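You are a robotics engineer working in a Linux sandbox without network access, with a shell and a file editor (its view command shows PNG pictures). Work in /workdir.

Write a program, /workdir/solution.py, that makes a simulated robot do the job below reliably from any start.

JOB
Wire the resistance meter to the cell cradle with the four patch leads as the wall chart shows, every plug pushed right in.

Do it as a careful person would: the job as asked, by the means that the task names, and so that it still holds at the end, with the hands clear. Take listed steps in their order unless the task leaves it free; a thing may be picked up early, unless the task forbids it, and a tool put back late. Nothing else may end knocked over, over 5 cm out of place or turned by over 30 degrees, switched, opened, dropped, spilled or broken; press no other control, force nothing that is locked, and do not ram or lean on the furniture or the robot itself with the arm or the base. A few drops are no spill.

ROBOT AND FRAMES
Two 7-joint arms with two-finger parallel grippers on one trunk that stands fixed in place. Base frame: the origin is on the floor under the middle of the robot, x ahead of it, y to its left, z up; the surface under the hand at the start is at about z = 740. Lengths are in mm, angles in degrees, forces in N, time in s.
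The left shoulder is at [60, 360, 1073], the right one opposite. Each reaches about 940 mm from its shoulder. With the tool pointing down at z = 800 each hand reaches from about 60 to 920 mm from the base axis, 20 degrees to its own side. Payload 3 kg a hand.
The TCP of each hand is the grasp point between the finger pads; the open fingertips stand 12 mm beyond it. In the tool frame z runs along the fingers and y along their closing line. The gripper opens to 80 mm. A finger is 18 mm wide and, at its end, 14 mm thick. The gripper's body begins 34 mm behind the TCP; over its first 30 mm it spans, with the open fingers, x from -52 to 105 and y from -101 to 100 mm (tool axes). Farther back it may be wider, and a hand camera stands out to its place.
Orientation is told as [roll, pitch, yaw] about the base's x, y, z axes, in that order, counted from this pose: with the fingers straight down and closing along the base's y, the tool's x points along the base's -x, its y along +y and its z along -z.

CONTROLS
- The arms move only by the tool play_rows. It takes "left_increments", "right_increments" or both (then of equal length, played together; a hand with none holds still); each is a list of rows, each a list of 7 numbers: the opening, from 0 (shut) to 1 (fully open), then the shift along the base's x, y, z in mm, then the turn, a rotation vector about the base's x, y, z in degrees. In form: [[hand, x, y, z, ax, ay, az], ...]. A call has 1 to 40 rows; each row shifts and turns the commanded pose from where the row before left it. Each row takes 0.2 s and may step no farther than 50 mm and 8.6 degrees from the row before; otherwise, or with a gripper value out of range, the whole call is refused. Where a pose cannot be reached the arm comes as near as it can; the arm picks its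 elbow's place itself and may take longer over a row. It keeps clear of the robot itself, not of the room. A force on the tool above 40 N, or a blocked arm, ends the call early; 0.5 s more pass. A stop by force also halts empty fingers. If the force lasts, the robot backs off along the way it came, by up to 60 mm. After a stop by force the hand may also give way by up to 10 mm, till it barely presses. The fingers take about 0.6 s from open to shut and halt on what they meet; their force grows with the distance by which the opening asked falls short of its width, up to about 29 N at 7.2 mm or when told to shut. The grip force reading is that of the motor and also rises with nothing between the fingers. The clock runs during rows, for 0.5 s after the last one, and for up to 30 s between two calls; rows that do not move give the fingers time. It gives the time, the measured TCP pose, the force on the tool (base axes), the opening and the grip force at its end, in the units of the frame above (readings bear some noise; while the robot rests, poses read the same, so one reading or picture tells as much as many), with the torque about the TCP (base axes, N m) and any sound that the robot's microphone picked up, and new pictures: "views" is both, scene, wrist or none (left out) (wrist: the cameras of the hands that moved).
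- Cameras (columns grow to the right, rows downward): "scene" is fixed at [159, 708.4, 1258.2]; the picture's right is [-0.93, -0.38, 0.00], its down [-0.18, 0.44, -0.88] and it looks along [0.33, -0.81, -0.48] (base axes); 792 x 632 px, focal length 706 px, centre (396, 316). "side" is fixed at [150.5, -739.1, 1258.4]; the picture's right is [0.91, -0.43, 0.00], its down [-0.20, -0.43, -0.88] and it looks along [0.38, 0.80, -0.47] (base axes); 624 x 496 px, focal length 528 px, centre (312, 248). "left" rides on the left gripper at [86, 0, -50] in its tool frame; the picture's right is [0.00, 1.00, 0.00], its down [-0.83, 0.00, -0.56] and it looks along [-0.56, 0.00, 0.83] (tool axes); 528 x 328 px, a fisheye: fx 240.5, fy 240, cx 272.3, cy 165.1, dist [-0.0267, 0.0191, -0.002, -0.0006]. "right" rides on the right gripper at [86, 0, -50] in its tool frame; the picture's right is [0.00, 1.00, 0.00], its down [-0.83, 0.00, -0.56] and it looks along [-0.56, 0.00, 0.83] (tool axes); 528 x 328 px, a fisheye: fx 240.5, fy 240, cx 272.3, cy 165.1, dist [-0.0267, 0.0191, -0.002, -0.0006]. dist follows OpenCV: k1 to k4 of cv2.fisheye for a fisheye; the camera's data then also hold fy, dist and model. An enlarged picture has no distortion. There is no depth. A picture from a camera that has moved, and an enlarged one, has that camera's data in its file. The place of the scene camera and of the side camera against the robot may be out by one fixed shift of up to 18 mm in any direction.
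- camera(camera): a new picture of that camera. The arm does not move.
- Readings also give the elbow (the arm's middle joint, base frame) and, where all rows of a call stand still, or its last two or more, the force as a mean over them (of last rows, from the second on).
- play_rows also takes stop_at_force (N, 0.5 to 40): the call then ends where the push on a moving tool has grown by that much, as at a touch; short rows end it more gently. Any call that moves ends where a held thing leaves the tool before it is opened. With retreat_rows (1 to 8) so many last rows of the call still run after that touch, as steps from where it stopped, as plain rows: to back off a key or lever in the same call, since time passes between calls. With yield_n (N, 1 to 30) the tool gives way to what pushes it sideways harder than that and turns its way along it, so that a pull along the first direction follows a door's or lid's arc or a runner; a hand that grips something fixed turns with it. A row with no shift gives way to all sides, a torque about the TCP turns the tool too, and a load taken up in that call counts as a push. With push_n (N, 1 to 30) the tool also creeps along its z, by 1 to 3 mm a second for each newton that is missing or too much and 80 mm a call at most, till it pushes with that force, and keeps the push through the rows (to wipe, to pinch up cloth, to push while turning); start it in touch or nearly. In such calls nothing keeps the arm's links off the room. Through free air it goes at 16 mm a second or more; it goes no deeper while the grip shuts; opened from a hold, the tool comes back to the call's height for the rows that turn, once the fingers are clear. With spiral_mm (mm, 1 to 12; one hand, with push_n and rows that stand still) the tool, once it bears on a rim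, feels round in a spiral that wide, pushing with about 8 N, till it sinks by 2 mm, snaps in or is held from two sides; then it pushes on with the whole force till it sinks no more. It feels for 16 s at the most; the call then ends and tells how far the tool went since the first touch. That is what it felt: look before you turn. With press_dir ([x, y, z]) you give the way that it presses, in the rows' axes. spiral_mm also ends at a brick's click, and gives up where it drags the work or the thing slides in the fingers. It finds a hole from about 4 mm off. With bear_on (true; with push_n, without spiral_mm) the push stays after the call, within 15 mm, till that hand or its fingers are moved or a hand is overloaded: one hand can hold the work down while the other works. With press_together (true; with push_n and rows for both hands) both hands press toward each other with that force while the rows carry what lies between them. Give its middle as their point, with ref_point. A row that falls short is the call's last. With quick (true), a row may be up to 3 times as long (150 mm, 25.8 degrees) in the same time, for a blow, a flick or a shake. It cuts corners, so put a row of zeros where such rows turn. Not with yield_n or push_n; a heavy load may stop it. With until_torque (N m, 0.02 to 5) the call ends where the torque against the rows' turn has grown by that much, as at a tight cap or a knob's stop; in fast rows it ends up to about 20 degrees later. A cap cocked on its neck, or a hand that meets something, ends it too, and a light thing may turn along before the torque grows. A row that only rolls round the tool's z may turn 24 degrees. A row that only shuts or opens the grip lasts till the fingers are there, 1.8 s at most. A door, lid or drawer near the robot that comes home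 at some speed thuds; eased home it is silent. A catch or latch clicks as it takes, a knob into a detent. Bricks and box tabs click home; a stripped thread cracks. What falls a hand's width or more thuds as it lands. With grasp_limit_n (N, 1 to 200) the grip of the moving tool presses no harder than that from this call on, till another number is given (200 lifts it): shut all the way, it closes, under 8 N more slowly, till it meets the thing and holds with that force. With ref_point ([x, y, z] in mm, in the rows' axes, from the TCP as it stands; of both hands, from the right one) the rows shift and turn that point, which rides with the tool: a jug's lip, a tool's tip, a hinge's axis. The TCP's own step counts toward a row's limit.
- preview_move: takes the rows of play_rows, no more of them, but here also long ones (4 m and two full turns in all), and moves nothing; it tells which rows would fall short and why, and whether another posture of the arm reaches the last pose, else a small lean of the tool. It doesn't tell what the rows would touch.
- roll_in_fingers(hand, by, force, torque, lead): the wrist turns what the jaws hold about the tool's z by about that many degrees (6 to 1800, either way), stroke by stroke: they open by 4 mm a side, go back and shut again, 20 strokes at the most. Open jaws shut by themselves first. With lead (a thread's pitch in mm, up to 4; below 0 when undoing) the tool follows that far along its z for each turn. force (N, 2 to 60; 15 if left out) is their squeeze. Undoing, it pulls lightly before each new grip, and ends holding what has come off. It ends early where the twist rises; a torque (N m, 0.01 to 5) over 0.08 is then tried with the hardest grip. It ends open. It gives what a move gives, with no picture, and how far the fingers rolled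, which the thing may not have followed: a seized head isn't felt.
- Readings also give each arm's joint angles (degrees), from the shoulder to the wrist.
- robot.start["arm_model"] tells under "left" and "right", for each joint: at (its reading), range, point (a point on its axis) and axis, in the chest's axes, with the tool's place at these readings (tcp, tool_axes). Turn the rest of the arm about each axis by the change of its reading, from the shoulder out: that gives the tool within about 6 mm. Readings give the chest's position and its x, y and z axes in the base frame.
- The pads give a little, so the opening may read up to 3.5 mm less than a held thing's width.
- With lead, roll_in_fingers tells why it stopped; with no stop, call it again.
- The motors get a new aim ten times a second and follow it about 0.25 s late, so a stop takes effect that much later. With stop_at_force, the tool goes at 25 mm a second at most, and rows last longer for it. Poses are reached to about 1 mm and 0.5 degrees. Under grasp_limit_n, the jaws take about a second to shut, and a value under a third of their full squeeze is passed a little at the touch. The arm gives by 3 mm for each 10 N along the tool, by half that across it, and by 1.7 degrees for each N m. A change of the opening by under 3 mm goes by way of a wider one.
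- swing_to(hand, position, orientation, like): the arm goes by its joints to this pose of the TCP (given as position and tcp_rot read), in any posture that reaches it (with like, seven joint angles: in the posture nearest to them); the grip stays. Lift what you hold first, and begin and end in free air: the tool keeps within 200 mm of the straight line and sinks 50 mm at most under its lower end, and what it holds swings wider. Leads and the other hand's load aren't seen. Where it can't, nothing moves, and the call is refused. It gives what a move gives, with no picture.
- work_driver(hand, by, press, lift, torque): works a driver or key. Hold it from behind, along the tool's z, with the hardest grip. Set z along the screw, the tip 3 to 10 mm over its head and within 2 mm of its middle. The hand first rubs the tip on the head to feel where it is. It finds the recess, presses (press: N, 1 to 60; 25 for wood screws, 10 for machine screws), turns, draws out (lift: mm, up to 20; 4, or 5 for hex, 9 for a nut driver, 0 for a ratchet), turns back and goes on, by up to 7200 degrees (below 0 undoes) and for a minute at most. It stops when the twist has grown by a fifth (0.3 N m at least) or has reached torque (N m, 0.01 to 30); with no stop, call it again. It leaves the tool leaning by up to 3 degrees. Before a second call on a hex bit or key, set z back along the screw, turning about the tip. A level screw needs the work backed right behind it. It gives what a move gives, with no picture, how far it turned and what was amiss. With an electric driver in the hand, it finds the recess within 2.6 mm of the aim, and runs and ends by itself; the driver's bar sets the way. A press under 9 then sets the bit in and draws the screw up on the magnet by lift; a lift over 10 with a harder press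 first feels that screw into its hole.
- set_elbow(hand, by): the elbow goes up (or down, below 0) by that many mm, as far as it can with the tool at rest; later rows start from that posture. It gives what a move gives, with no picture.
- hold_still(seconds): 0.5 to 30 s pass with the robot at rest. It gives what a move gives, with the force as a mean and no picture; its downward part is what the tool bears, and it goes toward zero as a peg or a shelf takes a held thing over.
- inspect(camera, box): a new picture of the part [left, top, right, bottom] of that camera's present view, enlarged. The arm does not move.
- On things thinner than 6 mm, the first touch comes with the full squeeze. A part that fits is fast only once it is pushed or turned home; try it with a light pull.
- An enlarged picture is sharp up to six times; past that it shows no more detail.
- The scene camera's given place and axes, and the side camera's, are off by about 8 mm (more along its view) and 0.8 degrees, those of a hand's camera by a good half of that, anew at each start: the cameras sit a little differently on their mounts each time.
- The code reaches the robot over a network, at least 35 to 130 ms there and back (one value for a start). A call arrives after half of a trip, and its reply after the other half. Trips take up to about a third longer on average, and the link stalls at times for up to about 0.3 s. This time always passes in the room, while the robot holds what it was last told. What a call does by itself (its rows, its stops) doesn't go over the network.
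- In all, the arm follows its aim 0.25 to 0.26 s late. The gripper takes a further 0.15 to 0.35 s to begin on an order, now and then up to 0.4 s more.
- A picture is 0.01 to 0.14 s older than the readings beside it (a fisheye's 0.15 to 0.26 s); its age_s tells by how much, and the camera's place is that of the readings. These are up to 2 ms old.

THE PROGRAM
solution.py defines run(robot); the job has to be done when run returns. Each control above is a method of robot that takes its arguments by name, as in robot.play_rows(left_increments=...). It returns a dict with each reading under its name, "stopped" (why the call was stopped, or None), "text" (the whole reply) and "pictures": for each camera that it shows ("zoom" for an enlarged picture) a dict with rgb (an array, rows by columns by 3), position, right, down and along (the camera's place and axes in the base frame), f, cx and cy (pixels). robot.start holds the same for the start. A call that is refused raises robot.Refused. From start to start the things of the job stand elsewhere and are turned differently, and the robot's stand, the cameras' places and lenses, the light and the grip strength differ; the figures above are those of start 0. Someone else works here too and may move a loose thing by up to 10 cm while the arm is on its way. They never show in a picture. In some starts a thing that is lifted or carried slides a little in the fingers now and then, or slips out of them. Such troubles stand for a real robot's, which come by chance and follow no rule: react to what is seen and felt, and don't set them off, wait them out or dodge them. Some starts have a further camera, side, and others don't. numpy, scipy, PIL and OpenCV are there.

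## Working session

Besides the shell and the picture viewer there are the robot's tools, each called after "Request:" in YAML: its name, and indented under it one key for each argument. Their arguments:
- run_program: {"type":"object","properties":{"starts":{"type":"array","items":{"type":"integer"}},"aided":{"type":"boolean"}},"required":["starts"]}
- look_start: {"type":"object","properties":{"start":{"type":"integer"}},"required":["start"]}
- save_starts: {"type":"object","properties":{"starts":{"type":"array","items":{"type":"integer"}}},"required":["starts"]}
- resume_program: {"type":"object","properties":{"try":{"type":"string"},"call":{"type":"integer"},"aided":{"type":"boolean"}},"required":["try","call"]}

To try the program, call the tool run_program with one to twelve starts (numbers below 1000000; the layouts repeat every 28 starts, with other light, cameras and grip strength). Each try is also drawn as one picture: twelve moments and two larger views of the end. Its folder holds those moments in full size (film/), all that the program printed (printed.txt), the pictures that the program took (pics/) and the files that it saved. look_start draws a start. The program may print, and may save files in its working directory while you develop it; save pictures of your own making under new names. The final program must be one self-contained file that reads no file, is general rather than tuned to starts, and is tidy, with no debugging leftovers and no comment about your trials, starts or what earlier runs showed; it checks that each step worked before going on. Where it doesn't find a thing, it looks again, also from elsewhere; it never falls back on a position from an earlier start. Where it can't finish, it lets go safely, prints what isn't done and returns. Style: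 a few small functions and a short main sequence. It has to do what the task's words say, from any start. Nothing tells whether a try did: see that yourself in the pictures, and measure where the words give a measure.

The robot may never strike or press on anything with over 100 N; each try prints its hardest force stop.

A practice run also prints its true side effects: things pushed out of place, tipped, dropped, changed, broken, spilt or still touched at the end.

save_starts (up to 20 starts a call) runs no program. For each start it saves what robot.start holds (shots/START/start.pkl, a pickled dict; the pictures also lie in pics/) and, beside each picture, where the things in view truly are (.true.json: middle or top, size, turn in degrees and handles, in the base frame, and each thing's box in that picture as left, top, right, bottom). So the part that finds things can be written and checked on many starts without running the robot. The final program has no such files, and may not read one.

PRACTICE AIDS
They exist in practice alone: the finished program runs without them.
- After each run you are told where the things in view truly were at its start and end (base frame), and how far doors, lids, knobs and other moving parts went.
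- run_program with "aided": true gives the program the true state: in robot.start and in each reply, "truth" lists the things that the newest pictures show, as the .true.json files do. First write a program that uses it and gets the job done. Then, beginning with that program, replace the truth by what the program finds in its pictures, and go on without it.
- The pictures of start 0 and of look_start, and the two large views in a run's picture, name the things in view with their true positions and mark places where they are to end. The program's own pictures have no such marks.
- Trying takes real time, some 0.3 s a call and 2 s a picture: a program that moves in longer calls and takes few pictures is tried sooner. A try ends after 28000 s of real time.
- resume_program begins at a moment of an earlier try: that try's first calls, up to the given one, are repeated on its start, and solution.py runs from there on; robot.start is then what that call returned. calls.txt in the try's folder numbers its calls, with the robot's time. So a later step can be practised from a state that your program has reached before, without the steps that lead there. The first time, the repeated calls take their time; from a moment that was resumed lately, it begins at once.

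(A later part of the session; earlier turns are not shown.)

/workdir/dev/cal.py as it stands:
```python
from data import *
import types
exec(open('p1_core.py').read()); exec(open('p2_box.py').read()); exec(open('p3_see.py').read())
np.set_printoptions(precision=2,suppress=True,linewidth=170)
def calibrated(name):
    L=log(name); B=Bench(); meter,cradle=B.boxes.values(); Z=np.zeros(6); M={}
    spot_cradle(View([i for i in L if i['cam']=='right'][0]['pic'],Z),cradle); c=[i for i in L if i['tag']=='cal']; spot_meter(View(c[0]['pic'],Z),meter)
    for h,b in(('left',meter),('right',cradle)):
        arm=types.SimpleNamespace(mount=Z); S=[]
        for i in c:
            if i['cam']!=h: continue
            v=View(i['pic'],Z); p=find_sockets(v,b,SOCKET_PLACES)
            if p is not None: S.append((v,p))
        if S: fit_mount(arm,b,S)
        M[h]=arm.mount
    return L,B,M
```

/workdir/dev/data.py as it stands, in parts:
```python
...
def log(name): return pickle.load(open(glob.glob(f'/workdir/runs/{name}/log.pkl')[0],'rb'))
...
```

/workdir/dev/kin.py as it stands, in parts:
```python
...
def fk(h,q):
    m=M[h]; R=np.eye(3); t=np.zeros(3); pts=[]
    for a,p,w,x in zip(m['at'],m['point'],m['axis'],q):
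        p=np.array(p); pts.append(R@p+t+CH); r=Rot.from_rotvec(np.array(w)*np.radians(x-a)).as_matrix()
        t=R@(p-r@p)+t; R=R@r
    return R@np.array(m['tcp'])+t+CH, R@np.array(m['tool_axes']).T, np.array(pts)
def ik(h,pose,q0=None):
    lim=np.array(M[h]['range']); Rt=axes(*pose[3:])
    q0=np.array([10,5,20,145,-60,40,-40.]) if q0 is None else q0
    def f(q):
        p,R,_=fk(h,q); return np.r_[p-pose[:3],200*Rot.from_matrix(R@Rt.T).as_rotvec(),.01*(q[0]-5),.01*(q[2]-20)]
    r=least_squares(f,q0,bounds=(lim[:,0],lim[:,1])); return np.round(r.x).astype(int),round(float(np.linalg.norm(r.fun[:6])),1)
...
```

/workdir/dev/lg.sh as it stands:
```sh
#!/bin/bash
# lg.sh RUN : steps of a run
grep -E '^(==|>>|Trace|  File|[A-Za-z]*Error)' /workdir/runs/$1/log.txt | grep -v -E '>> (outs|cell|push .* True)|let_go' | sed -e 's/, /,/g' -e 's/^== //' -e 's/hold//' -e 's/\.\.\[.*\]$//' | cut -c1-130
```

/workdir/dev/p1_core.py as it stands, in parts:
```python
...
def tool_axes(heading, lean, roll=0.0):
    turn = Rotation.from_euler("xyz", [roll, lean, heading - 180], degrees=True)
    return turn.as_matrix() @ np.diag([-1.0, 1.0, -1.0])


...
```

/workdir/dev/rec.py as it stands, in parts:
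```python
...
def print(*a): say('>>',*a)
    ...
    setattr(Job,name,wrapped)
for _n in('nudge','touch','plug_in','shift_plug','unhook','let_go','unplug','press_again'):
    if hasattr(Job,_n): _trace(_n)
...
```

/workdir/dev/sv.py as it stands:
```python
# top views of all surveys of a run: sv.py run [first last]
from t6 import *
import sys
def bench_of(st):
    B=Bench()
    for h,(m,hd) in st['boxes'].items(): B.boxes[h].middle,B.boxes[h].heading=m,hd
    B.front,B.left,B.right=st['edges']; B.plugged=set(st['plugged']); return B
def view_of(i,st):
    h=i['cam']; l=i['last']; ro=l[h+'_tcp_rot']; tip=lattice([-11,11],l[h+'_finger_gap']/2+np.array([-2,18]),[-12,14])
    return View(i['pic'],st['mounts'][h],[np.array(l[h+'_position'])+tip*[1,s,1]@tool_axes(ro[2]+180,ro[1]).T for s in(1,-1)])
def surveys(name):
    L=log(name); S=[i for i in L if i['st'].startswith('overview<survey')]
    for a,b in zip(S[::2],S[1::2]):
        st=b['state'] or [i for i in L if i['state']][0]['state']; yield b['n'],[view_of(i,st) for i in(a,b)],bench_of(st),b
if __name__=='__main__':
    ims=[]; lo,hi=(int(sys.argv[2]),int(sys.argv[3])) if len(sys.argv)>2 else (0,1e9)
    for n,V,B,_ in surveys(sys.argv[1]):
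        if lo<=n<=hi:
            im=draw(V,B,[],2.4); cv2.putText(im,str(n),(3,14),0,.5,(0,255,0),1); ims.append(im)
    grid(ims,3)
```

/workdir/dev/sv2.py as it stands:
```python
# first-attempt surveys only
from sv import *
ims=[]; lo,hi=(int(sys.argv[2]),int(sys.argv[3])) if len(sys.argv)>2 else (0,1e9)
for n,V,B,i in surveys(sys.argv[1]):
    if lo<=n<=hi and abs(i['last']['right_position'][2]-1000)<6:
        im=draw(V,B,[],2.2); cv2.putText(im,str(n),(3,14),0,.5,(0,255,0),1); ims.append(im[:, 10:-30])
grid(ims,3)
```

```bash
cd /workdir/dev; python3 sv2.py 023_start15 0 300; cp /tmp/m1.png /tmp/m2.png; grep -c . ../runs/023_start15/log.txt; for k in 1 4 9 11 13 18; do echo "=== $k"; ./lg.sh 023_start$k | cut -c1-70 | sed -e 's/shift_plug/S/' -e 's/plug_in/P/' -e 's/\[[^]]*\]//' | tr '\n' ';'; echo; done
```

```text
1083
=== 1
#29 S (blue,right,,s=527) [334,165,1255,;#49 S (red,left,,s=527) [344,-120,1255,90,;#69 S (red,right,,s=13) [371,-208,797,-;#87 P (black,right,,s=0);#111 P (black,left,,s=0);>> push meter False 2.1;#133 S (blue,right,,s=527) [334,105,1255;#153 S (red,right,,s=81) [304,-139,871,-;#169 S (blue,left,,s=13) [334,137,795,90,1;#188 S (red,right,,s=13) [341,-238,795,-;#206 P (blue,right,,s=0);#228 S (blue,left,,s=13) [414,272,797,90,1;#246 P (blue,left,,s=0);#269 P (yellow,left,,s=0);#290 P (yellow,right,,s=0);>> the yellow plug is held up in front of the cradle;#313 P (yellow,right,,s=0);#333 P (red,left,,s=0);#354 P (red,right,,s=0);
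=== 4
#28 S (blue,left,,s=527) [334,-30,1255,90,;#55 S (black,left,,s=527) [344,-120,1255,9;#75 S (red,right,,s=86) [296,-141,876,-7;>> the fingers closed to 1.4 mm on the red lead;#87 S (red,right,,s=76) [298,-151,865,-7;>> the red lead slipped out of the fingers;#99 S (blue,right,,s=13) [281,-208,797,-;#117 S (black,right,,s=527) [324,105,125;#136 P (black,right,,s=0);>> push cradle False 4.9;#158 S (black,left,,s=13) [346,152,797,100;#177 P (black,left,,s=0);#200 P (blue,left,,s=0);#223 S (blue,right,,s=13) [346,-347,797,;#241 P (blue,right,,s=0);#263 S (yellow,left,,s=5) [354,190,795,90,;#282 S (red,right,,s=22) [364,-293,797,-9;#301 S (yellow,left,,s=-10) [286,205,795,7;#319 P (yellow,left,,s=0);#341 P (yellow,right,,s=0);#364 S (red,right,,s=13) [334,-302,795,-;#382 P (red,right,,s=0);#404 P (red,left,,s=0);
=== 9
#36 S (black,left,,s=527) [445,0,1255,90,;#56 S (blue,left,,s=527) [431,-46,1255,80,;#76 S (red,left,,s=13) [442,268,795,10,0];#96 S (red,left,,s=527) [431,44,1255,80,15;#116 S (red,left,,s=527) [445,-75,1255,90,;>> the red plug is not where it was;#125 S (red,right,,s=22) [385,-113,797,-90;#143 P (black,left,,s=0);#166 P (black,right,,s=0);#188 S (blue,left,,s=-10) [435,385,795,90,;#206 P (blue,left,,s=0);#227 S (blue,right,,s=13) [465,-122,795,;#245 P (blue,right,,s=0);#267 P (yellow,left,,s=0);#289 P (yellow,right,,s=0);#312 P (red,left,,s=0);#333 P (red,right,,s=0);
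=== 11
#24 touch right cradle ;#43 S (blue,left,,s=527) [325,-90,1255,90,;#64 S (black,left,,s=13) [295,122,795,90,;>> the black lead slipped out of the fingers;#78 S (black,left,,s=13) [295,122,795,90,;>> the left hand did not get to ;#94 S (black,right,,s=535) [325,165,1253,;>> the right hand did not get to ;#112 S (black,left,,s=527) [406,347,1253,78,;>> the left hand did not get to ;#130 S (black,left,,s=527) [331,-1,1255,8;>> the left hand did not get to ;#147 P (blue,left,,s=0);#168 S (blue,right,,s=13) [327,-197,797,;#186 P (blue,right,,s=0);#209 S (black,left,,s=535) [315,-15,1255,;>> the left hand did not get to ;#227 S (black,left,,s=535) [315,-15,1255,;>> the left hand did not get to ;#246 S (black,left,,s=13) [337,407,793,100;#272 S (red,right,,s=527) [345,135,1255,;#292 S (black,right,,s=13) [297,-62,793,-1;#310 P (black,left,,s=0);#332 P (black,right,,s=0);#355 P (yellow,right,,s=0);#378 P (yellow,left,,s=0);#400 P (red,right,,s=0);#422 P (red,left,,s=0);
=== 13
#24 touch right cradle ;#45 S (blue,right,,s=527) [347,165,1255,;#64 S (red,left,,s=527) [347,-15,1255,90,1;#84 S (blue,left,,s=-10) [337,205,794,90,0;#103 S (red,right,,s=13) [364,-148,795,-1;#121 S (black,left,,s=527) [347,-15,1255,9;#140 P (black,left,,s=0);>> push meter False 8.3;>> push meter False 8.2;>> push meter False 7.6;#160 press_again left black 3;#171 S (black,right,,s=13) [309,-242,797;#190 P (black,right,,s=0);#212 S (red,right,,s=13) [374,-193,795,-;#229 P (blue,right,,s=0);#251 S (blue,left,,s=13) [299,212,797,100,;#269 S (blue,left,,s=-10) [335,235,796,100;#287 P (blue,left,,s=0);#307 S (red,right,,s=120) [343,-211,910,;>> the fingers closed to 1.6 mm on the red lead;#319 S (red,left,,s=527) [327,-165,1255,90;#339 S (red,right,,s=13) [349,-197,795,-;#357 S (red,right,,s=13) [317,-242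,795,-;#375 P (yellow,left,,s=0);#395 S (yellow,right,,s=13) [357,-302,79;#413 P (yellow,right,,s=0);#436 P (red,left,,s=0);#457 P (red,right,,s=0);
=== 18
#28 unhook cradle (blue,right,,s=-10) [346,-325,7;#35 touch left cradle ;#59 touch right cradle ;#77 S (blue,right,,s=527) [348,135,1255,;#96 S (red,right,,s=13) [298,-152,795,-90;#114 S (blue,left,,s=5) [299,175,797,100,;#131 P (black,left,,s=0);#154 S (black,right,,s=5) [299,-325,797,;#173 P (black,right,,s=0);#194 P (red,left,,s=0);#215 P (red,right,,s=0);>> push cradle False 5.1;#238 P (blue,right,,s=0);#260 P (blue,left,,s=0);#282 P (yellow,left,,s=0);#304 P (yellow,right,,s=0);>> push cradle False 5.8;
```

View /tmp/m2.png

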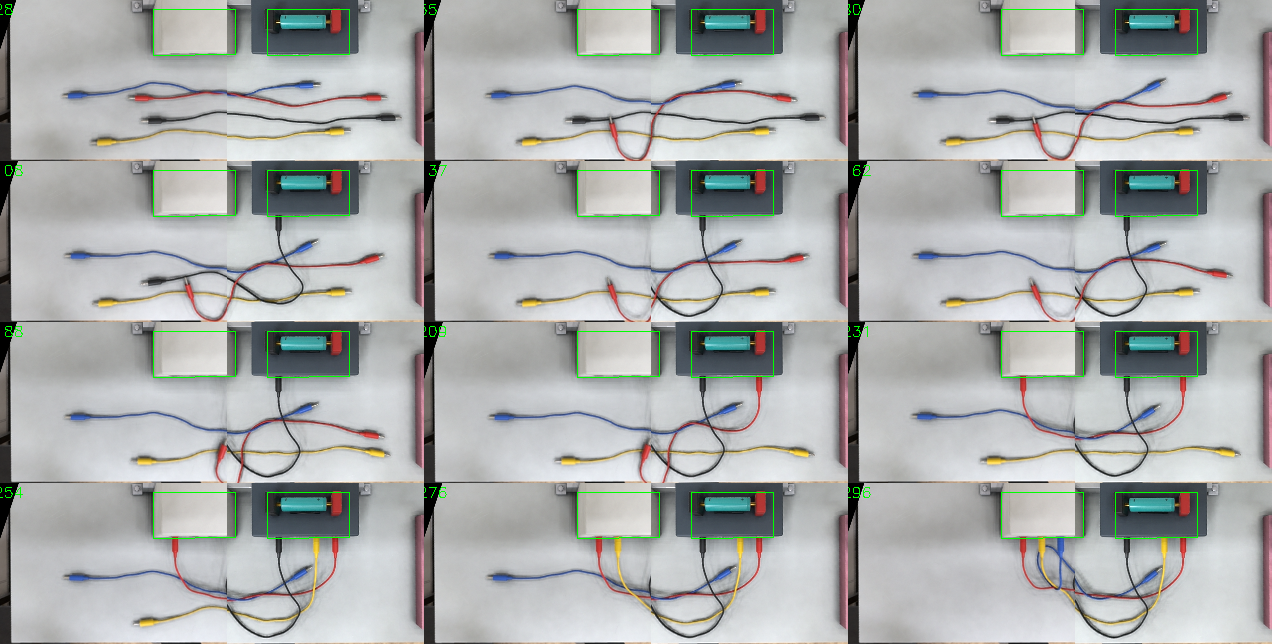

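```bash
cd /workdir/dev; python3 sv2.py 023_start11 0 300; grep -E 'STOP.*travel|travel.*STOP|did not get|slipped|^== #[0-9]+ shift' ../runs/023_start11/log.txt | cut -c1-200 | sed -e 's/q\[[^]]*\]//'; grep -B4 slipped ../runs/023_start11/log.txt | cut -c1-200
```

```text
== #43 shift_plug hold(blue,left,[486, 293, 755, 82, 15],s=527) [325, -90, 1255, 90, 15]..[325, 352, 755, 90, 15]
== #64 shift_plug hold(black,left,[492, 218, 755, 86, -15],s=13) [295, 122, 795, 90, -15]..[295, 122, 755, 90, -15]
>> the black lead slipped out of the fingers
== #78 shift_plug hold(black,left,[493, 218, 755, 86, -15],s=13) [295, 122, 795, 90, -15]..[295, 122, 755, 90, -15]
#85 t227 l [490.2,218.1,794.1] h86 l-15 F[0,0,0] g11.3  e1345 travel<carry<lay_down  STOP  F changed by as much as was asked; the commanded pose now l
>> the left hand did not get to [295. 122. 795.]
== #94 shift_plug hold(black,right,[450, -302, 753, -96, 0],s=535) [325, 165, 1253, -90, 0]..[325, -285, 753, -90, 0]
#103 t280 r [369.9,4.4,1094.7] h-92 l0 F[-1,0,0] g8.6  e1399 travel<carry<lay_down ['heard: thud'] STOP  the held thing left the tool; the commanded pose is now the
>> the right hand did not get to [ 339.  165. 1253.]
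== #112 shift_plug hold(black,left,[390, 1, 753, 160, 0],s=527) [406, 347, 1253, 78, 0]..[314, -86, 753, 78, 0]
#121 t350 l [402.5,206.6,1069.4] h111 l-0 F[0,-1,-1] g11.2  e1385 travel<carry<lay_down  STOP  F changed by as much as was asked; the commanded pose now l
>> the left hand did not get to [ 406.  347. 1253.]
== #130 shift_plug hold(black,left,[493, 218, 755, 83, -15],s=527) [331, -1, 1255, 80, -15]..[407, 434, 755, 80, -15]
#138 t407 l [494.0,217.4,793.6] h83 l-15 F[-1,-3,-3] g11.0  e1340 travel<carry<lay_down  STOP  F changed by as much as was asked; the commanded pose now l
>> the left hand did not get to [ 3.310e+02 -1.000e+00  1.255e+03]
== #168 shift_plug hold(blue,right,[385, -159, 757, -47, 15],s=13) [327, -197, 797, -100, 15]..[327, -197, 757, -100, 15]
== #209 shift_plug hold(black,left,[496, 222, 755, 75, -15],s=535) [315, -15, 1255, 90, -15]..[315, 435, 755, 90, -15]
#218 t605 l [482.1,198.0,861.6] h76 l-15 F[0,-3,-4] g11.4  e1372 travel<carry<lay_down  STOP  F changed by as much as was asked; the commanded pose now l
>> the left hand did not get to [ 315.  -15. 1255.]
== #227 shift_plug hold(black,left,[500, 230, 755, 64, -15],s=535) [315, -15, 1255, 90, -15]..[315, 435, 755, 90, -15]
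#237 t653 l [466.8,185.5,885.6] h69 l-15 F[0,1,0] g7.5  e1386 travel<carry<lay_down  STOP  the held thing left the tool; the commanded pose is now the
>> the left hand did not get to [ 315.  -15. 1255.]
== #246 shift_plug hold(black,left,[414, 214, 753, 103, 0],s=13) [337, 407, 793, 100, 0]..[337, 407, 753, 100, 0]
== #272 shift_plug hold(red,right,[371, -241, 755, -90, 15],s=527) [345, 135, 1255, -90, 15]..[345, -307, 755, -90, 15]
== #292 shift_plug hold(black,right,[393, -1, 753, -157, 0],s=13) [297, -62, 793, -100, 0]..[297, -62, 753, -100, 0]
#69 t176 l [493.4,218.1,754.3] h86 l-15 F[0,0,0] g11.6 q[37,28,-16,138,66,24,-134] e1314 grip<take<shift_plug  
#70 t178 l [492.3,219.4,800.6] h86 l-15 F[0,1,1] g8.9 q[40,19,-20,142,56,26,-125] e1343 carry<lay_down<shift_plug  STOP  the held thing left the tool; the commanded pose is now the
#71 t192 l [294.4,120.4,890.9] h90 l-15 F[0,0,0] g8.9 q[53,-17,-7,172,31,16,-73] e1398 travel<carry<lay_down  
#72 t197 l [294.5,117.7,796.6] h90 l-15 F[0,0,0] g8.9 q[80,11,-24,159,95,13,-127] e1371 travel<carry<lay_down  
>> the black lead slipped out of the fingers
```

View /tmp/m1.png

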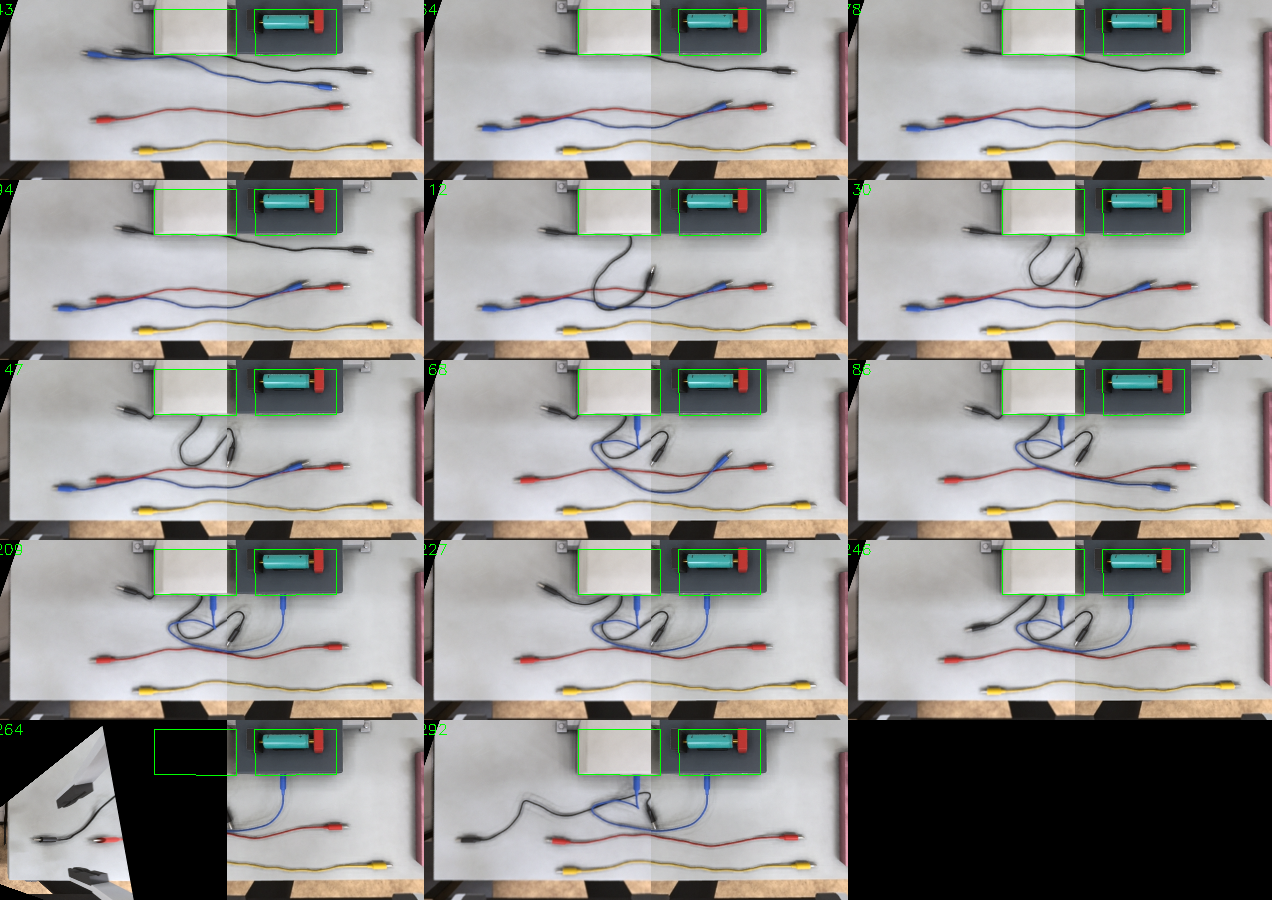

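```bash
cd /workdir/dev; awk '/== #246/,/== #272/' ../runs/023_start11/log.txt | cut -c1-210 | grep -v -E 'pic|outs|cell' | tail -12; grep -h -E 'STOP' ../runs/02[23]*/log.txt | sed -e 's/.* e1[0-9]* //' | cut -c1-100 | sed -e 's/[0-9.]\+/N/g' | sort | uniq -c | sort -rn | head -40
```

```text
#256 t702 l [338.3,408.1,784.3] h100 l-0 F[0,0,0] g11.0 q[-26,8,4,172,-39,1,-62] e1375 lay_down<shift_plug  
#257 t704 l [337.4,409.5,769.7] h100 l-0 F[0,0,0] g11.0 q[-15,13,-8,169,-51,-2,-53] e1360 put_down<lay_down<shift_plug  
#258 t706 l [337.9,409.1,754.4] h100 l-0 F[0,0,1] g11.1 q[-5,18,-18,167,-53,-7,-49] e1348 put_down<lay_down<shift_plug  STOP  F changed by as much as was asked; the commanded pose now l
#259 t707 l [337.9,409.1,754.3] h100 l-0 F[0,-1,-1] g19.9 q[-5,18,-18,167,-53,-7,-49] e1348 grip<put_down<lay_down  
#260 t708 l [337.4,409.6,797.1] h100 l-0 F[-1,-1,-1] g19.9 q[-48,4,29,174,-30,3,-70] e1383 put_down<lay_down<shift_plug  
#261 t710 l [337.2,409.6,797.2] h100 l-0 F[0,0,0] g80.1 q[-47,4,27,174,-32,3,-68] e1383 look_down<overview<survey  
#262 t713 r [405.5,-200.8,999.9] h0 l14 F[0,1,0] g79.7 q[38,-30,-14,163,-22,36,-138] e1386 look_down<overview<survey  
#265 t716 r [420.8,-292.2,1026.8] h-20 l16 F[0,-1,0] g79.7 q[26,-37,-14,163,-26,42,-129] e1372 look_down<overview<survey  
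#266 t717 l [337.1,409.3,797.4] h100 l-0 F[0,0,1] g80.1 q[-47,4,27,174,-31,3,-69] e1383 look_down<overview<survey  
#269 t721 r [428.7,-149.4,1056.3] h0 l14 F[0,1,0] g79.7 q[42,-26,-10,151,-17,45,-136] e1393 look_down<overview<survey  
#270 t722 l [337.5,408.8,797.8] h100 l-0 F[0,1,0] g80.1 q[-50,4,32,174,-26,4,-72] e1385 look_down<overview<survey  
== #272 shift_plug hold(red,right,[371, -241, 755, -90, 15],s=527) [345, 135, 1255, -90, 15]..[345, -307, 755, -90, 15]
    122 push_home<plug_in ['heard: snap'] STOP  it sank and bears again, or is held from two sides; the com
     56 take<shift_plug  STOP  F changed by as much as was asked; the commanded pose now l
     33 put_down<lay_down<shift_plug  STOP  F changed by as much as was asked; the commanded pose now l
     16 take<plug_in  STOP  F changed by as much as was asked; the commanded pose now l
     14 touch<back_cradle  STOP  F changed by as much as was asked; the commanded pose now l
      9 travel<take<shift_plug  STOP  F changed by as much as was asked; the commanded pose now l
      9 travel<carry<lay_down  STOP  F changed by as much as was asked; the commanded pose now l
      9 push_home<plug_in  STOP  it sank and bears again, or is held from two sides; the com
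      7 put_down<let_go  STOP  F changed by as much as was asked; the commanded pose now l
      6 touch<unhook  STOP  F changed by as much as was asked; the commanded pose now l
      5 carry<lay_down<shift_plug  STOP  F changed by as much as was asked; the commanded pose now l
      4 travel<take<shift_plug  STOP  F passed its limit at N N (the readings are from after the
      4 take<shift_plug  STOP  F passed its limit at N N (the readings are from after the
      3 grip<take<shift_plug  STOP  F passed its limit at N N (the readings are from after the
      2 travel<carry<lay_down ['heard: thud'] STOP  the held thing left the tool; the commanded pose is now 
      2 travel<carry<lay_down  STOP  the held thing left the tool; the commanded pose is now the
      2 back_cradle  STOP  F passed its limit at N N (the readings are from after the
      1 travel<take_plugged<unplug  STOP  F passed its limit at N N (the readings are from after the
      1 travel<take<plug_in  STOP  F passed its limit at N N (the readings are from after the
      1 take<plug_in  STOP  F passed its limit at N N (the readings are from after the
      1 put_down<let_go<unplug  STOP  F changed by as much as was asked; the commanded pose now l
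      1 put_down<lay_down<unhook  STOP  F changed by as much as was asked; the commanded pose now l
      1 look_down<overview<survey  STOP  F passed its limit at N N (the readings are from after the
      1 let_go  STOP  the held thing left the tool; the commanded pose is now the
      1 grip<take<plug_in  STOP  F passed its limit at N N (the readings are from after the
      1 carry<lay_down<shift_plug  STOP  the held thing left the tool; the commanded pose is now the
```

```bash
cd /workdir/dev; grep -E 'passed its limit' ../runs/02[23]*/log.txt | cut -c9-200 | sed -e 's/q\[[^]]*\]//' -e 's/(the.*//' | cut -c1-170; echo; grep -E -B5 -A3 'grip<take<shift_plug.*passed' ../runs/023_start10/log.txt | cut -c1-180 | sed -e 's/q\[[^]]*\]//' | head -24; grep -A3 '#261 ' ../runs/023_start11/calls.txt | cut -c1-300;  grep -E '^ *26[01]\b' ../runs/023_start11/calls.txt | cut -c1-400
```

```text
022_start17/log.txt:#78 t171 r [466.0,-171.9,780.5] h-2 l34 F[-16,-2,11] g14.0  e1330 back_cradle  STOP  F passed its limit at 40 N 
022_start17/log.txt:#394 t925 l [439.3,141.7,870.2] h1 l31 F[-3,1,5] g20.0  e1379 travel<take_plugged<unplug  STOP  F passed its limit at 72 N 
022_start17/log.txt:#671 t1768 l [364.2,160.6,827.9] h98 l15 F[-1,1,-1] g73.3  e1381 look_down<overview<survey  STOP  F passed its limit at 40 N 
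022_start17/log.txt:#684 t1792 l [380.9,148.5,865.9] h87 l-13 F[-2,-1,3] g59.6  e1393 travel<take<shift_plug  STOP  F passed its limit at 42 N 
022_start17/log.txt:#744 t1909 l [372.1,156.8,821.6] h96 l0 F[0,0,0] g59.8  e1383 travel<take<shift_plug  STOP  F passed its limit at 40 N 
022_start17/log.txt:#759 t1940 l [370.0,165.5,821.3] h96 l0 F[0,0,0] g60.0  e1380 travel<take<shift_plug  STOP  F passed its limit at 40 N 
022_start17/log.txt:#858 t2133 l [354.7,157.8,833.4] h106 l33 F[-24,-7,54] g59.5  e1370 travel<take<plug_in  STOP  F passed its limit at 40 N 
022_start17/log.txt:#872 t2160 l [359.5,163.4,826.1] h100 l15 F[1,0,0] g59.6  e1382 travel<take<shift_plug  STOP  F passed its limit at 40 N 
023_start10/log.txt:#226 t597 l [391.8,196.0,752.5] h105 l0 F[0,-1,0] g18.0  e1340 grip<take<shift_plug  STOP  F passed its limit at 40 N 
023_start10/log.txt:#407 t1052 r [315.2,-216.3,754.3] h-82 l15 F[0,0,1] g2.3  e1354 grip<take<shift_plug  STOP  F passed its limit at 40 N 
023_start10/log.txt:#432 t1109 r [313.0,-205.9,754.4] h-88 l15 F[0,0,1] g20.2  e1357 take<shift_plug  STOP  F passed its limit at 40 N 
023_start13/log.txt:#29 t60 r [469.3,-128.8,781.1] h-0 l34 F[-12,-1,1] g3.9  e1331 back_cradle  STOP  F passed its limit at 40 N 
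023_start15/log.txt:#94 t242 r [345.8,-345.2,755.2] h-89 l34 F[-1,0,5] g10.6  e1303 grip<take<plug_in  STOP  F passed its limit at 40 N 
023_start15/log.txt:#352 t895 l [334.3,203.5,755.2] h38 l34 F[1,-1,-1] g19.8  e1352 take<plug_in  STOP  F passed its limit at 40 N 
023_start18/log.txt:#82 t185 r [347.0,-311.9,754.3] h-72 l15 F[-1,0,2] g20.1  e1355 take<shift_plug  STOP  F passed its limit at 40 N 
023_start3/log.txt:#73 t189 l [296.1,155.0,754.6] h118 l15 F[-1,1,1] g20.2  e1349 grip<take<shift_plug  STOP  F passed its limit at 40 N 
023_start7/log.txt:#344 t890 r [344.9,-308.2,755.1] h-20 l30 F[-2,-1,11] g19.5  e1358 take<shift_plug  STOP  F passed its limit at 40 N 
023_start7/log.txt:#485 t1312 l [379.3,72.4,754.4] h150 l-15 F[2,0,-1] g20.2  e1318 take<shift_plug  STOP  F passed its limit at 40 N 

#221 t589 l [392.6,197.3,809.5] h106 l0 F[0,0,0] g59.9  e1375 travel<take<shift_plug  
#222 pic left take<shift_plug
#223 t592 l [392.5,195.8,770.1] h105 l0 F[0,0,0] g19.9  e1353 take<shift_plug  
#224 t593 l [391.5,195.9,768.0] h105 l0 F[0,0,0] g19.9  e1352 take<shift_plug  
#225 t596 l [392.5,196.1,752.3] h105 l0 F[1,1,2] g19.9  e1340 take<shift_plug  STOP  F changed by as much as was asked; the commanded pose now l
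#226 t597 l [391.8,196.0,752.5] h105 l0 F[0,-1,0] g18.0  e1340 grip<take<shift_plug  STOP  F passed its limit at 40 N (the readings are from after the
>> the fingers closed to 18.0 mm on the blue lead
== #226 let_go
#227 t599 l [392.0,196.2,752.5] h105 l0 F[0,0,0] g20.2  e1339 grip<let_go  
--
#402 t1040 l [469.9,471.2,932.0] h60 l20 F[0,0,0] g79.4  e1400 work_with<take<shift_plug  
#403 t1044 r [316.5,-213.9,810.3] h-82 l15 F[0,0,0] g59.9  e1388 travel<take<shift_plug  
#404 t1047 r [317.6,-213.8,770.2] h-82 l15 F[0,0,0] g20.1  e1362 take<shift_plug  
#405 t1048 r [315.4,-215.7,768.1] h-82 l15 F[0,0,0] g20.1  e1364 take<shift_plug  
#406 t1051 r [315.2,-216.3,754.3] h-82 l15 F[0,1,1] g20.1  e1354 take<shift_plug  STOP  F changed by as much as was asked; the commanded pose now l
#407 t1052 r [315.2,-216.3,754.3] h-82 l15 F[0,0,1] g2.3  e1354 grip<take<shift_plug  STOP  F passed its limit at 40 N (the readings are from after the
>> the fingers closed to 2.3 mm on the blue lead
== #407 let_go
#408 t1053 r [315.3,-216.3,754.3] h-81 l15 F[0,-1,0] g20.1  e1354 grip<let_go  
260 708.5 s play_rows
261 710.1 s play_rows
```

```bash
cd /workdir/dev; cat > q4.py <<'E'
import glob,re,numpy as np
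from cal import tool_axes
R=[]
for f in sorted(glob.glob('/workdir/runs/02*/log.txt')):
    for l in open(f):
        m=re.match(r'#(\d+) t\d+ ([lr]) \[([^]]*)\] h(\S+) l(\S+) F\S+ g\S+ q\[([^]]*)\] e\d+ (\S+)',l)
        if m:
            p=np.array(eval(m.group(3))); s=1 if m.group(2)=='l' else -1; h,le=float(m.group(4)),float(m.group(5)); q=eval(m.group(6))
            w=p-210*tool_axes(h,le)[:,2]-[60,360*s,1073]
            R.append((np.linalg.norm(w),q[3],q[4],p[0],p[1]*s,p[2],h*s,le,f.split('/')[-2],m.group(1),m.group(7)))
for lo in range(240,360,10):
    x=[r[1] for r in R if lo<=r[0]<lo+10]
    if x: print(lo,len(x),min(x),np.median(x),max(x))
for r in R:
    if r[1]>=173: print([round(v) if not isinstance(v,str) else v for v in r])
print(max(R)[:8])
E
python3 q4.py | head -60
```

```text
240 41 155 163.0 174
250 48 153 163.0 173
260 44 152 164.0 174
270 77 150 167.0 174
280 147 148 166.0 174
290 141 149 166.0 174
300 233 147 163.0 173
310 402 142 161.0 172
320 436 143 160.0 170
330 413 141 161.0 169
340 539 141 157.0 167
350 1506 136 163.0 165
[288, 173, 17, 342, 132, 846, 1, 34, '020_start17', '175', 'sight_sockets<find_again']
[285, 173, 22, 348, 136, 846, -1, 34, '020_start17', '189', 'sight_sockets<find_again']
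[270, 174, 56, 328, 290, 810, 55, 15, '020_start2', '127', 'put_down<lay_down<shift_plug']
[278, 174, -54, 286, 299, 784, 104, 15, '021_start8', '25', 'unhook']
[278, 174, -54, 287, 299, 786, 103, 15, '021_start8', '30', 'carry<lay_down<unhook']
[291, 174, -27, 328, 272, 792, 100, 0, '022_start12', '152', 'travel<carry<lay_down']
[290, 174, -30, 328, 272, 797, 100, 0, '022_start12', '157', 'put_down<lay_down<shift_plug']
[290, 174, -28, 328, 271, 800, 99, 0, '022_start12', '158', 'look_down<overview<survey']
[290, 174, -28, 328, 271, 799, 99, 0, '022_start12', '162', 'work_with<take<shift_plug']
[290, 174, -27, 329, 272, 800, 99, 0, '022_start12', '179', 'look_down<overview<survey']
[291, 174, -27, 330, 273, 801, 98, 0, '022_start12', '182', 'work_with<take<plug_in']
[291, 174, -27, 330, 273, 801, 98, 0, '022_start12', '200', 'look_down<overview<survey']
[266, 174, -67, 285, 315, 785, 95, 16, '022_start17', '56', 'unhook']
[267, 174, -66, 286, 315, 786, 95, 16, '022_start17', '60', 'carry<lay_down<unhook']
[302, 173, 4, 298, 182, 808, 90, 0, '022_start17', '147', 'put_down<lay_down<shift_plug']
[292, 173, -43, 305, 244, 813, 76, 15, '022_start17', '179', 'travel<take<shift_plug']
[285, 174, -45, 298, 271, 807, 90, 15, '022_start17', '210', 'put_down<lay_down<shift_plug']
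[244, 174, -84, 301, 361, 800, 76, 15, '022_start18', '44', 'carry<lay_down<unhook']
[260, 174, -71, 292, 303, 794, 80, 15, '022_start6', '44', 'carry<lay_down<unhook']
[281, 173, -56, 298, 286, 794, 90, 15, '022_start6', '291', 'travel<carry<lay_down']
[278, 174, -54, 297, 285, 805, 90, 15, '022_start6', '296', 'put_down<lay_down<shift_plug']
[254, 173, 89, 292, 260, 810, 46, 34, '023_start1', '292', 'travel<take<plug_in']
[253, 173, -86, 291, 263, 810, 47, 34, '023_start1', '315', 'travel<take<plug_in']
[309, 173, 0, 364, 326, 900, 90, 0, '023_start10', '39', 'lay_down<shift_plug']
[250, 174, -78, 303, 206, 844, 8, 15, '023_start10', '101', 'look_down<overview<survey']
[249, 174, -80, 305, 211, 845, 9, 15, '023_start10', '105', 'work_with<take<shift_plug']
[249, 174, -78, 305, 211, 845, 9, 15, '023_start10', '120', 'look_down<overview<survey']
[272, 173, -63, 303, 268, 810, 69, 15, '023_start10', '561', 'travel<take<shift_plug']
[266, 173, -78, 266, 229, 806, 46, 34, '023_start10', '617', 'put_down<let_go']
[263, 173, -81, 269, 227, 807, 43, 34, '023_start10', '641', 'put_down<let_go']
[290, 174, -27, 338, 407, 795, 100, 0, '023_start11', '255', 'travel<carry<lay_down']
[289, 174, -30, 337, 410, 797, 100, 0, '023_start11', '260', 'put_down<lay_down<shift_plug']
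[289, 174, -32, 337, 410, 797, 100, 0, '023_start11', '261', 'look_down<overview<survey']
[289, 174, -31, 337, 409, 797, 100, 0, '023_start11', '266', 'look_down<overview<survey']
[289, 174, -26, 338, 409, 798, 100, 0, '023_start11', '270', 'look_down<overview<survey']
[302, 173, -26, 291, 239, 814, 99, 15, '023_start13', '271', 'travel<take<shift_plug']
[268, 174, -66, 309, 297, 810, 74, 15, '023_start13', '321', 'travel<take<shift_plug']
[288, 173, -46, 319, 331, 807, 100, 15, '023_start15', '184', 'put_down<lay_down<shift_plug']
[264, 174, -68, 285, 316, 785, 95, 15, '023_start17', '55', 'unhook']
[264, 174, -68, 285, 316, 785, 95, 15, '023_start17', '59', 'carry<lay_down<unhook']
[244, 174, -86, 300, 361, 799, 76, 15, '023_start18', '44', 'carry<lay_down<unhook']
[274, 174, 59, 300, 325, 798, 100, 15, '023_start18', '163', 'travel<carry<lay_down']
[271, 174, 64, 300, 327, 810, 100, 15, '023_start18', '168', 'put_down<lay_down<shift_plug']
[261, 173, -80, 294, 276, 811, 55, 34, '023_start18', '306', 'travel<take<plug_in']
[257, 173, -84, 285, 276, 801, 54, 34, '023_start18', '312', 'carry<plug_in']
[305, 173, -9, 294, 175, 803, 100, 0, '023_start3', '63', 'put_down<lay_down<shift_plug']
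[278, 174, -54, 298, 314, 795, 100, 15, '023_start3', '171', 'travel<carry<lay_down']
[278, 173, -58, 299, 318, 788, 100, 15, '023_start3', '172', 'lay_down<shift_plug']
```

```bash
cd /workdir/dev; python3 - <<'E'
from kin import *
for p in ([345,-165,1255,90,15],[345,-280,1255,90,-20],[345,-280,1255,90,-35],[345,-330,1255,90,-35],[445,-280,1255,90,-35],[345,-175,1200,90,-25],[345,-54,1110,90,-10],[345,52,990,90,5],[345,-280,1255,60,-35],[345,-330,756,-60,15],[345,230,1255,-45,15]):
    q,e=ik('left',np.array(p,float),np.array([50,0,10,110,0,80,-40.])); print(p,q,e,fk('left',q)[2][3].round())
E
grep -h -E 'travel<carry<lay_down' ../runs/023*/log.txt | grep -E ',12[0-9][0-9]\.' | cut -c1-130 | sort -t, -k2 -n | head -8
```

```text
[345, -165, 1255, 90, 15] [ 38  25  39  60 -21 114 -20] 0.0 [ 179.  201. 1332.]
[345, -280, 1255, 90, -20] [ 32  19  40  76  -6  70 -20] 0.0 [ 170.  229. 1351.]
[345, -280, 1255, 90, -35] [ 27  10  40  93  11  48 -31] 0.0 [ 140.  259. 1373.]
[345, -330, 1255, 90, -35] [ 32  21  41  81  -1  50 -23] 0.0 [ 176.  223. 1346.]
[445, -280, 1255, 90, -35] [ 27  22  36  78   6  54 -35] 0.0 [ 198.  235. 1341.]
[345, -175, 1200, 90, -25] [ 21  -6  37 112  20  53 -41] 0.0 [  72.  302. 1394.]
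[345, -54, 1110, 90, -10] [ 17 -16  34 130  18  58 -48] 0.0 [  26.  322. 1396.]
[345, 52, 990, 90, 5] [ 17 -16  32 146   6  52 -47] 0.0 [  28.  324. 1396.]
[345, -280, 1255, 60, -35] [ 28  18  38  80  19  66 -62] 0.0 [ 177.  240. 1353.]
[345, -330, 756, -60, 15] [  36   66   40   82  -62   38 -139] 0.0 [ 283.  132. 1144.]
[345, 230, 1255, -45, 15] [  14  -53    4  139   11   80 -209] 0.0 [-138.  403. 1329.]
#327 t806 l [338.3,-166.6,1255.1] h90 l15 F[0,0,0] g10.9 q[75,21,-15,61,-2,112,-30] e1338 travel<carry<lay_down  
#37 t102 l [345.3,-165.1,1256.4] h90 l15 F[0,0,0] g10.9 q[32,28,50,58,-26,116,-17] e1327 travel<carry<lay_down  
#58 t183 l [342.8,-119.4,1254.4] h90 l15 F[0,0,0] g11.1 q[36,12,32,75,-13,108,-25] e1365 travel<carry<lay_down  
#64 t184 l [346.3,-117.9,1255.9] h90 l15 F[0,0,0] g11.2 q[56,11,7,75,-8,107,-29] e1367 travel<carry<lay_down  
#53 t134 l [326.7,-91.6,1253.9] h90 l15 F[0,0,0] g11.2 q[9,7,58,85,-12,105,-24] e1384 travel<carry<lay_down  
#58 t173 l [332.0,-91.4,1256.7] h80 l15 F[0,0,0] g10.9 q[34,4,30,86,-11,103,-38] e1384 travel<carry<lay_down  
#38 t101 l [345.6,-59.8,1254.4] h90 l0 F[0,0,0] g11.2 q[21,-11,31,102,6,87,-39] e1396 travel<carry<lay_down  
#77 t240 l [331.3,-48.9,1255.6] h80 l15 F[0,0,0] g11.2 q[43,-4,17,95,-9,101,-41] e1395 travel<carry<lay_down  
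```

```bash
cd /workdir; python3 - <<'E'
import cv2,glob,numpy as np
ims=[]
for k in (0,3,9,16):
    for c in ('scene','side'):
        f=glob.glob(f'shots/{k}/pics/*{c}.png')
        ims.append(cv2.resize(cv2.imread(f[0]),(475,379)) if f else np.zeros((379,475,3),np.uint8))
cv2.imwrite('/tmp/m1.png',np.vstack([np.hstack(ims[:4]),np.hstack(ims[4:])]))
E
```

```text
(no output)
```

View /tmp/m1.png

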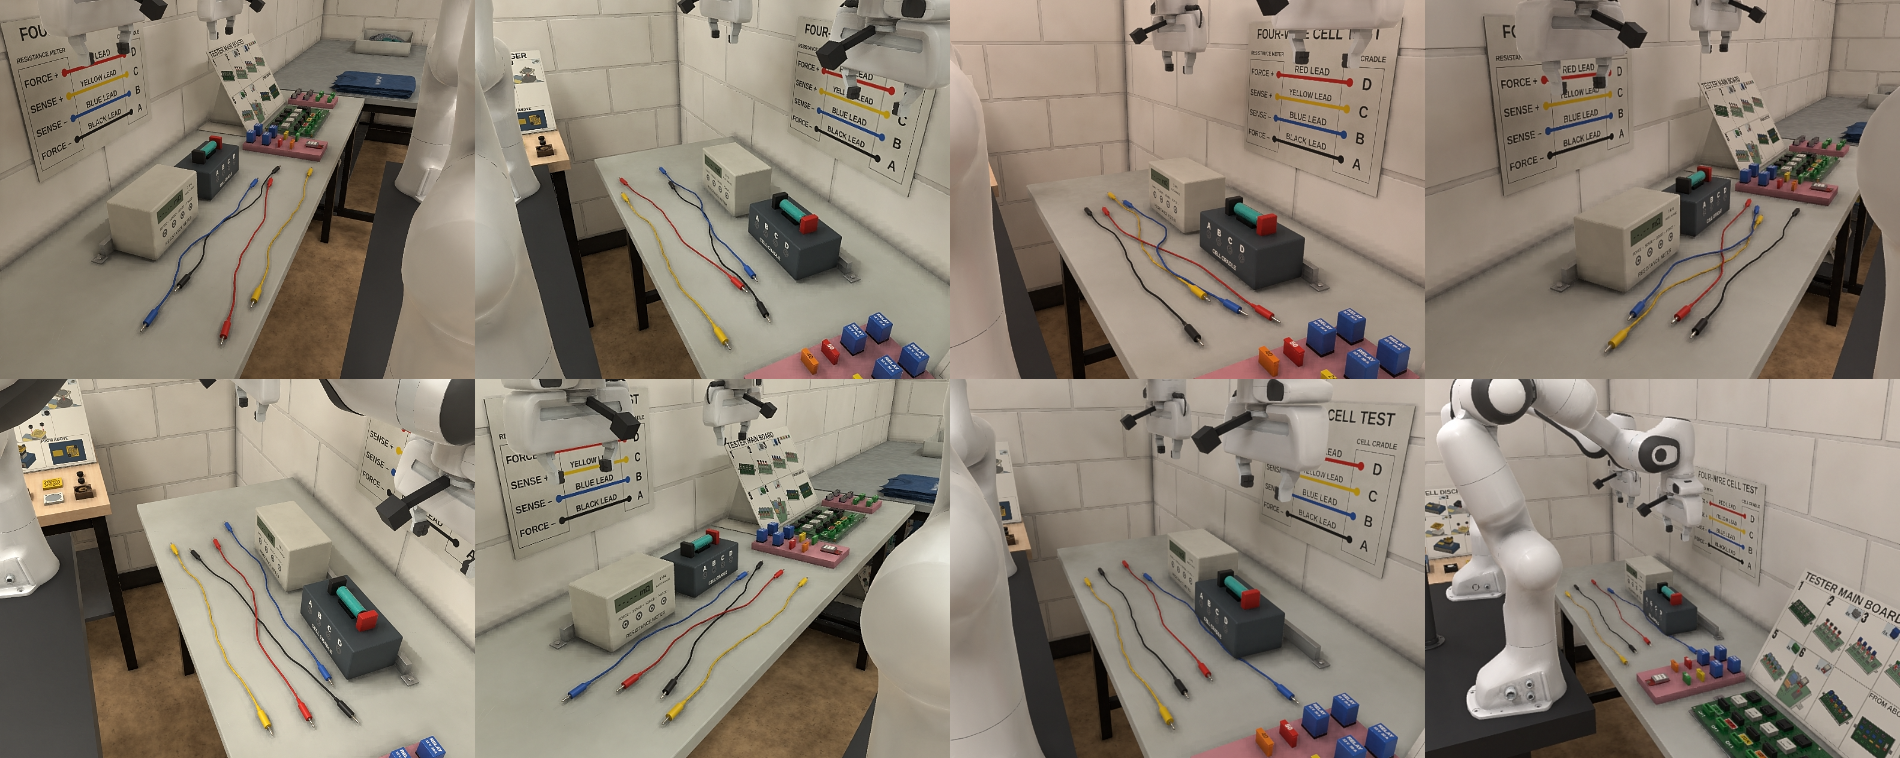

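```bash
cd /workdir/dev; mkdir -p old4; cp p?_*.py old4/; cat ed.py; awk '/== #269/,/== #280/' ../runs/023_start10/log.txt | cut -c1-190 | grep -v -E 'pic|outs|cell' | head -8; grep -B2 'stopped above' ../runs/023_start7/log.txt | cut -c1-170 | grep '^#' | head
```

```text
def sub(f,a,b):
    s=open(f).read(); assert s.count(a)==1,(f,a,s.count(a)); open(f,'w').write(s.replace(a,b))
def cut(f,a,b,new):
    s=open(f).read(); i=s.index(a); j=s.index(b,i) if b else len(s); open(f,'w').write(s[:i]+new+s[j:])
== #269 shift_plug hold(blue,right,[319, -196, 754, -90, 15],s=75) [313, -89, 863, -55, 15]..[313, -89, 754, -55, 15]
#270 t697 l [470.3,470.6,929.7] h60 l20 F[-1,1,0] g79.8 q[-37,-11,23,158,-29,20,-107] e1400 work_with<take<shift_plug  
#271 t701 r [319.1,-194.7,807.8] h-90 l15 F[0,0,0] g59.8 q[14,3,19,164,-34,25,-25] e1386 travel<take<shift_plug  
#272 t704 r [319.5,-194.4,768.0] h-90 l15 F[0,0,0] g20.2 q[15,13,13,160,-51,21,-12] e1362 take<shift_plug  
#273 t705 r [318.9,-196.2,769.0] h-90 l15 F[0,0,0] g20.2 q[15,13,13,161,-51,21,-12] e1364 take<shift_plug  
#274 t708 r [318.9,-197.0,757.3] h-90 l15 F[0,-1,1] g20.2 q[16,16,11,160,-55,20,-9] e1353 take<shift_plug  STOP  F changed by as much as was asked; the commanded pose now l
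>> the fingers were stopped above the blue lead
== #274 let_go
#362 t961 l [388.9,45.1,767.7] h147 l-15 F[0,0,1] g20.0 q[54,26,-10,151,-5,-11,17] e1322 take<shift_plug  
#363 t963 l [388.5,45.1,757.6] h147 l-15 F[0,1,2] g20.0 q[54,28,-10,150,-5,-12,18] e1313 take<shift_plug  STOP  F changed by as much as was asked; the commanded pose now 
#391 t1044 l [394.7,45.4,768.3] h150 l-15 F[0,0,0] g20.1 q[58,27,-20,147,-40,-10,52] e1319 take<shift_plug  
#392 t1046 l [395.0,44.7,757.6] h150 l-15 F[1,1,2] g20.1 q[59,29,-21,146,-40,-11,52] e1308 take<shift_plug  STOP  F changed by as much as was asked; the commanded pose no
#463 t1261 l [389.7,64.2,769.8] h-6 l30 F[0,0,0] g19.4 q[-76,-46,124,153,-31,-24,-91] e1259 take<shift_plug  
#464 t1264 l [389.1,62.8,758.5] h-6 l30 F[1,1,1] g19.7 q[-77,-49,125,152,-30,-25,-90] e1245 take<shift_plug  STOP  F changed by as much as was asked; the commanded pose n
#474 t1284 l [390.6,67.8,769.7] h-14 l30 F[0,0,0] g20.1 q[-78,-49,124,154,-31,-32,-99] e1248 take<shift_plug  
#475 t1287 l [389.7,67.2,758.2] h-14 l30 F[0,0,2] g20.1 q[-80,-49,128,153,-26,-33,-103] e1240 take<shift_plug  STOP  F changed by as much as was asked; the commanded pose
#764 t2016 l [373.5,58.6,765.6] h152 l-0 F[0,0,0] g20.0 q[36,22,6,147,-12,11,25] e1334 take<shift_plug  
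#765 t2019 l [374.1,58.0,756.0] h152 l-0 F[0,0,2] g20.0 q[37,24,5,146,-12,10,26] e1331 take<shift_plug  STOP  F changed by as much as was asked; the commanded pose now l
```

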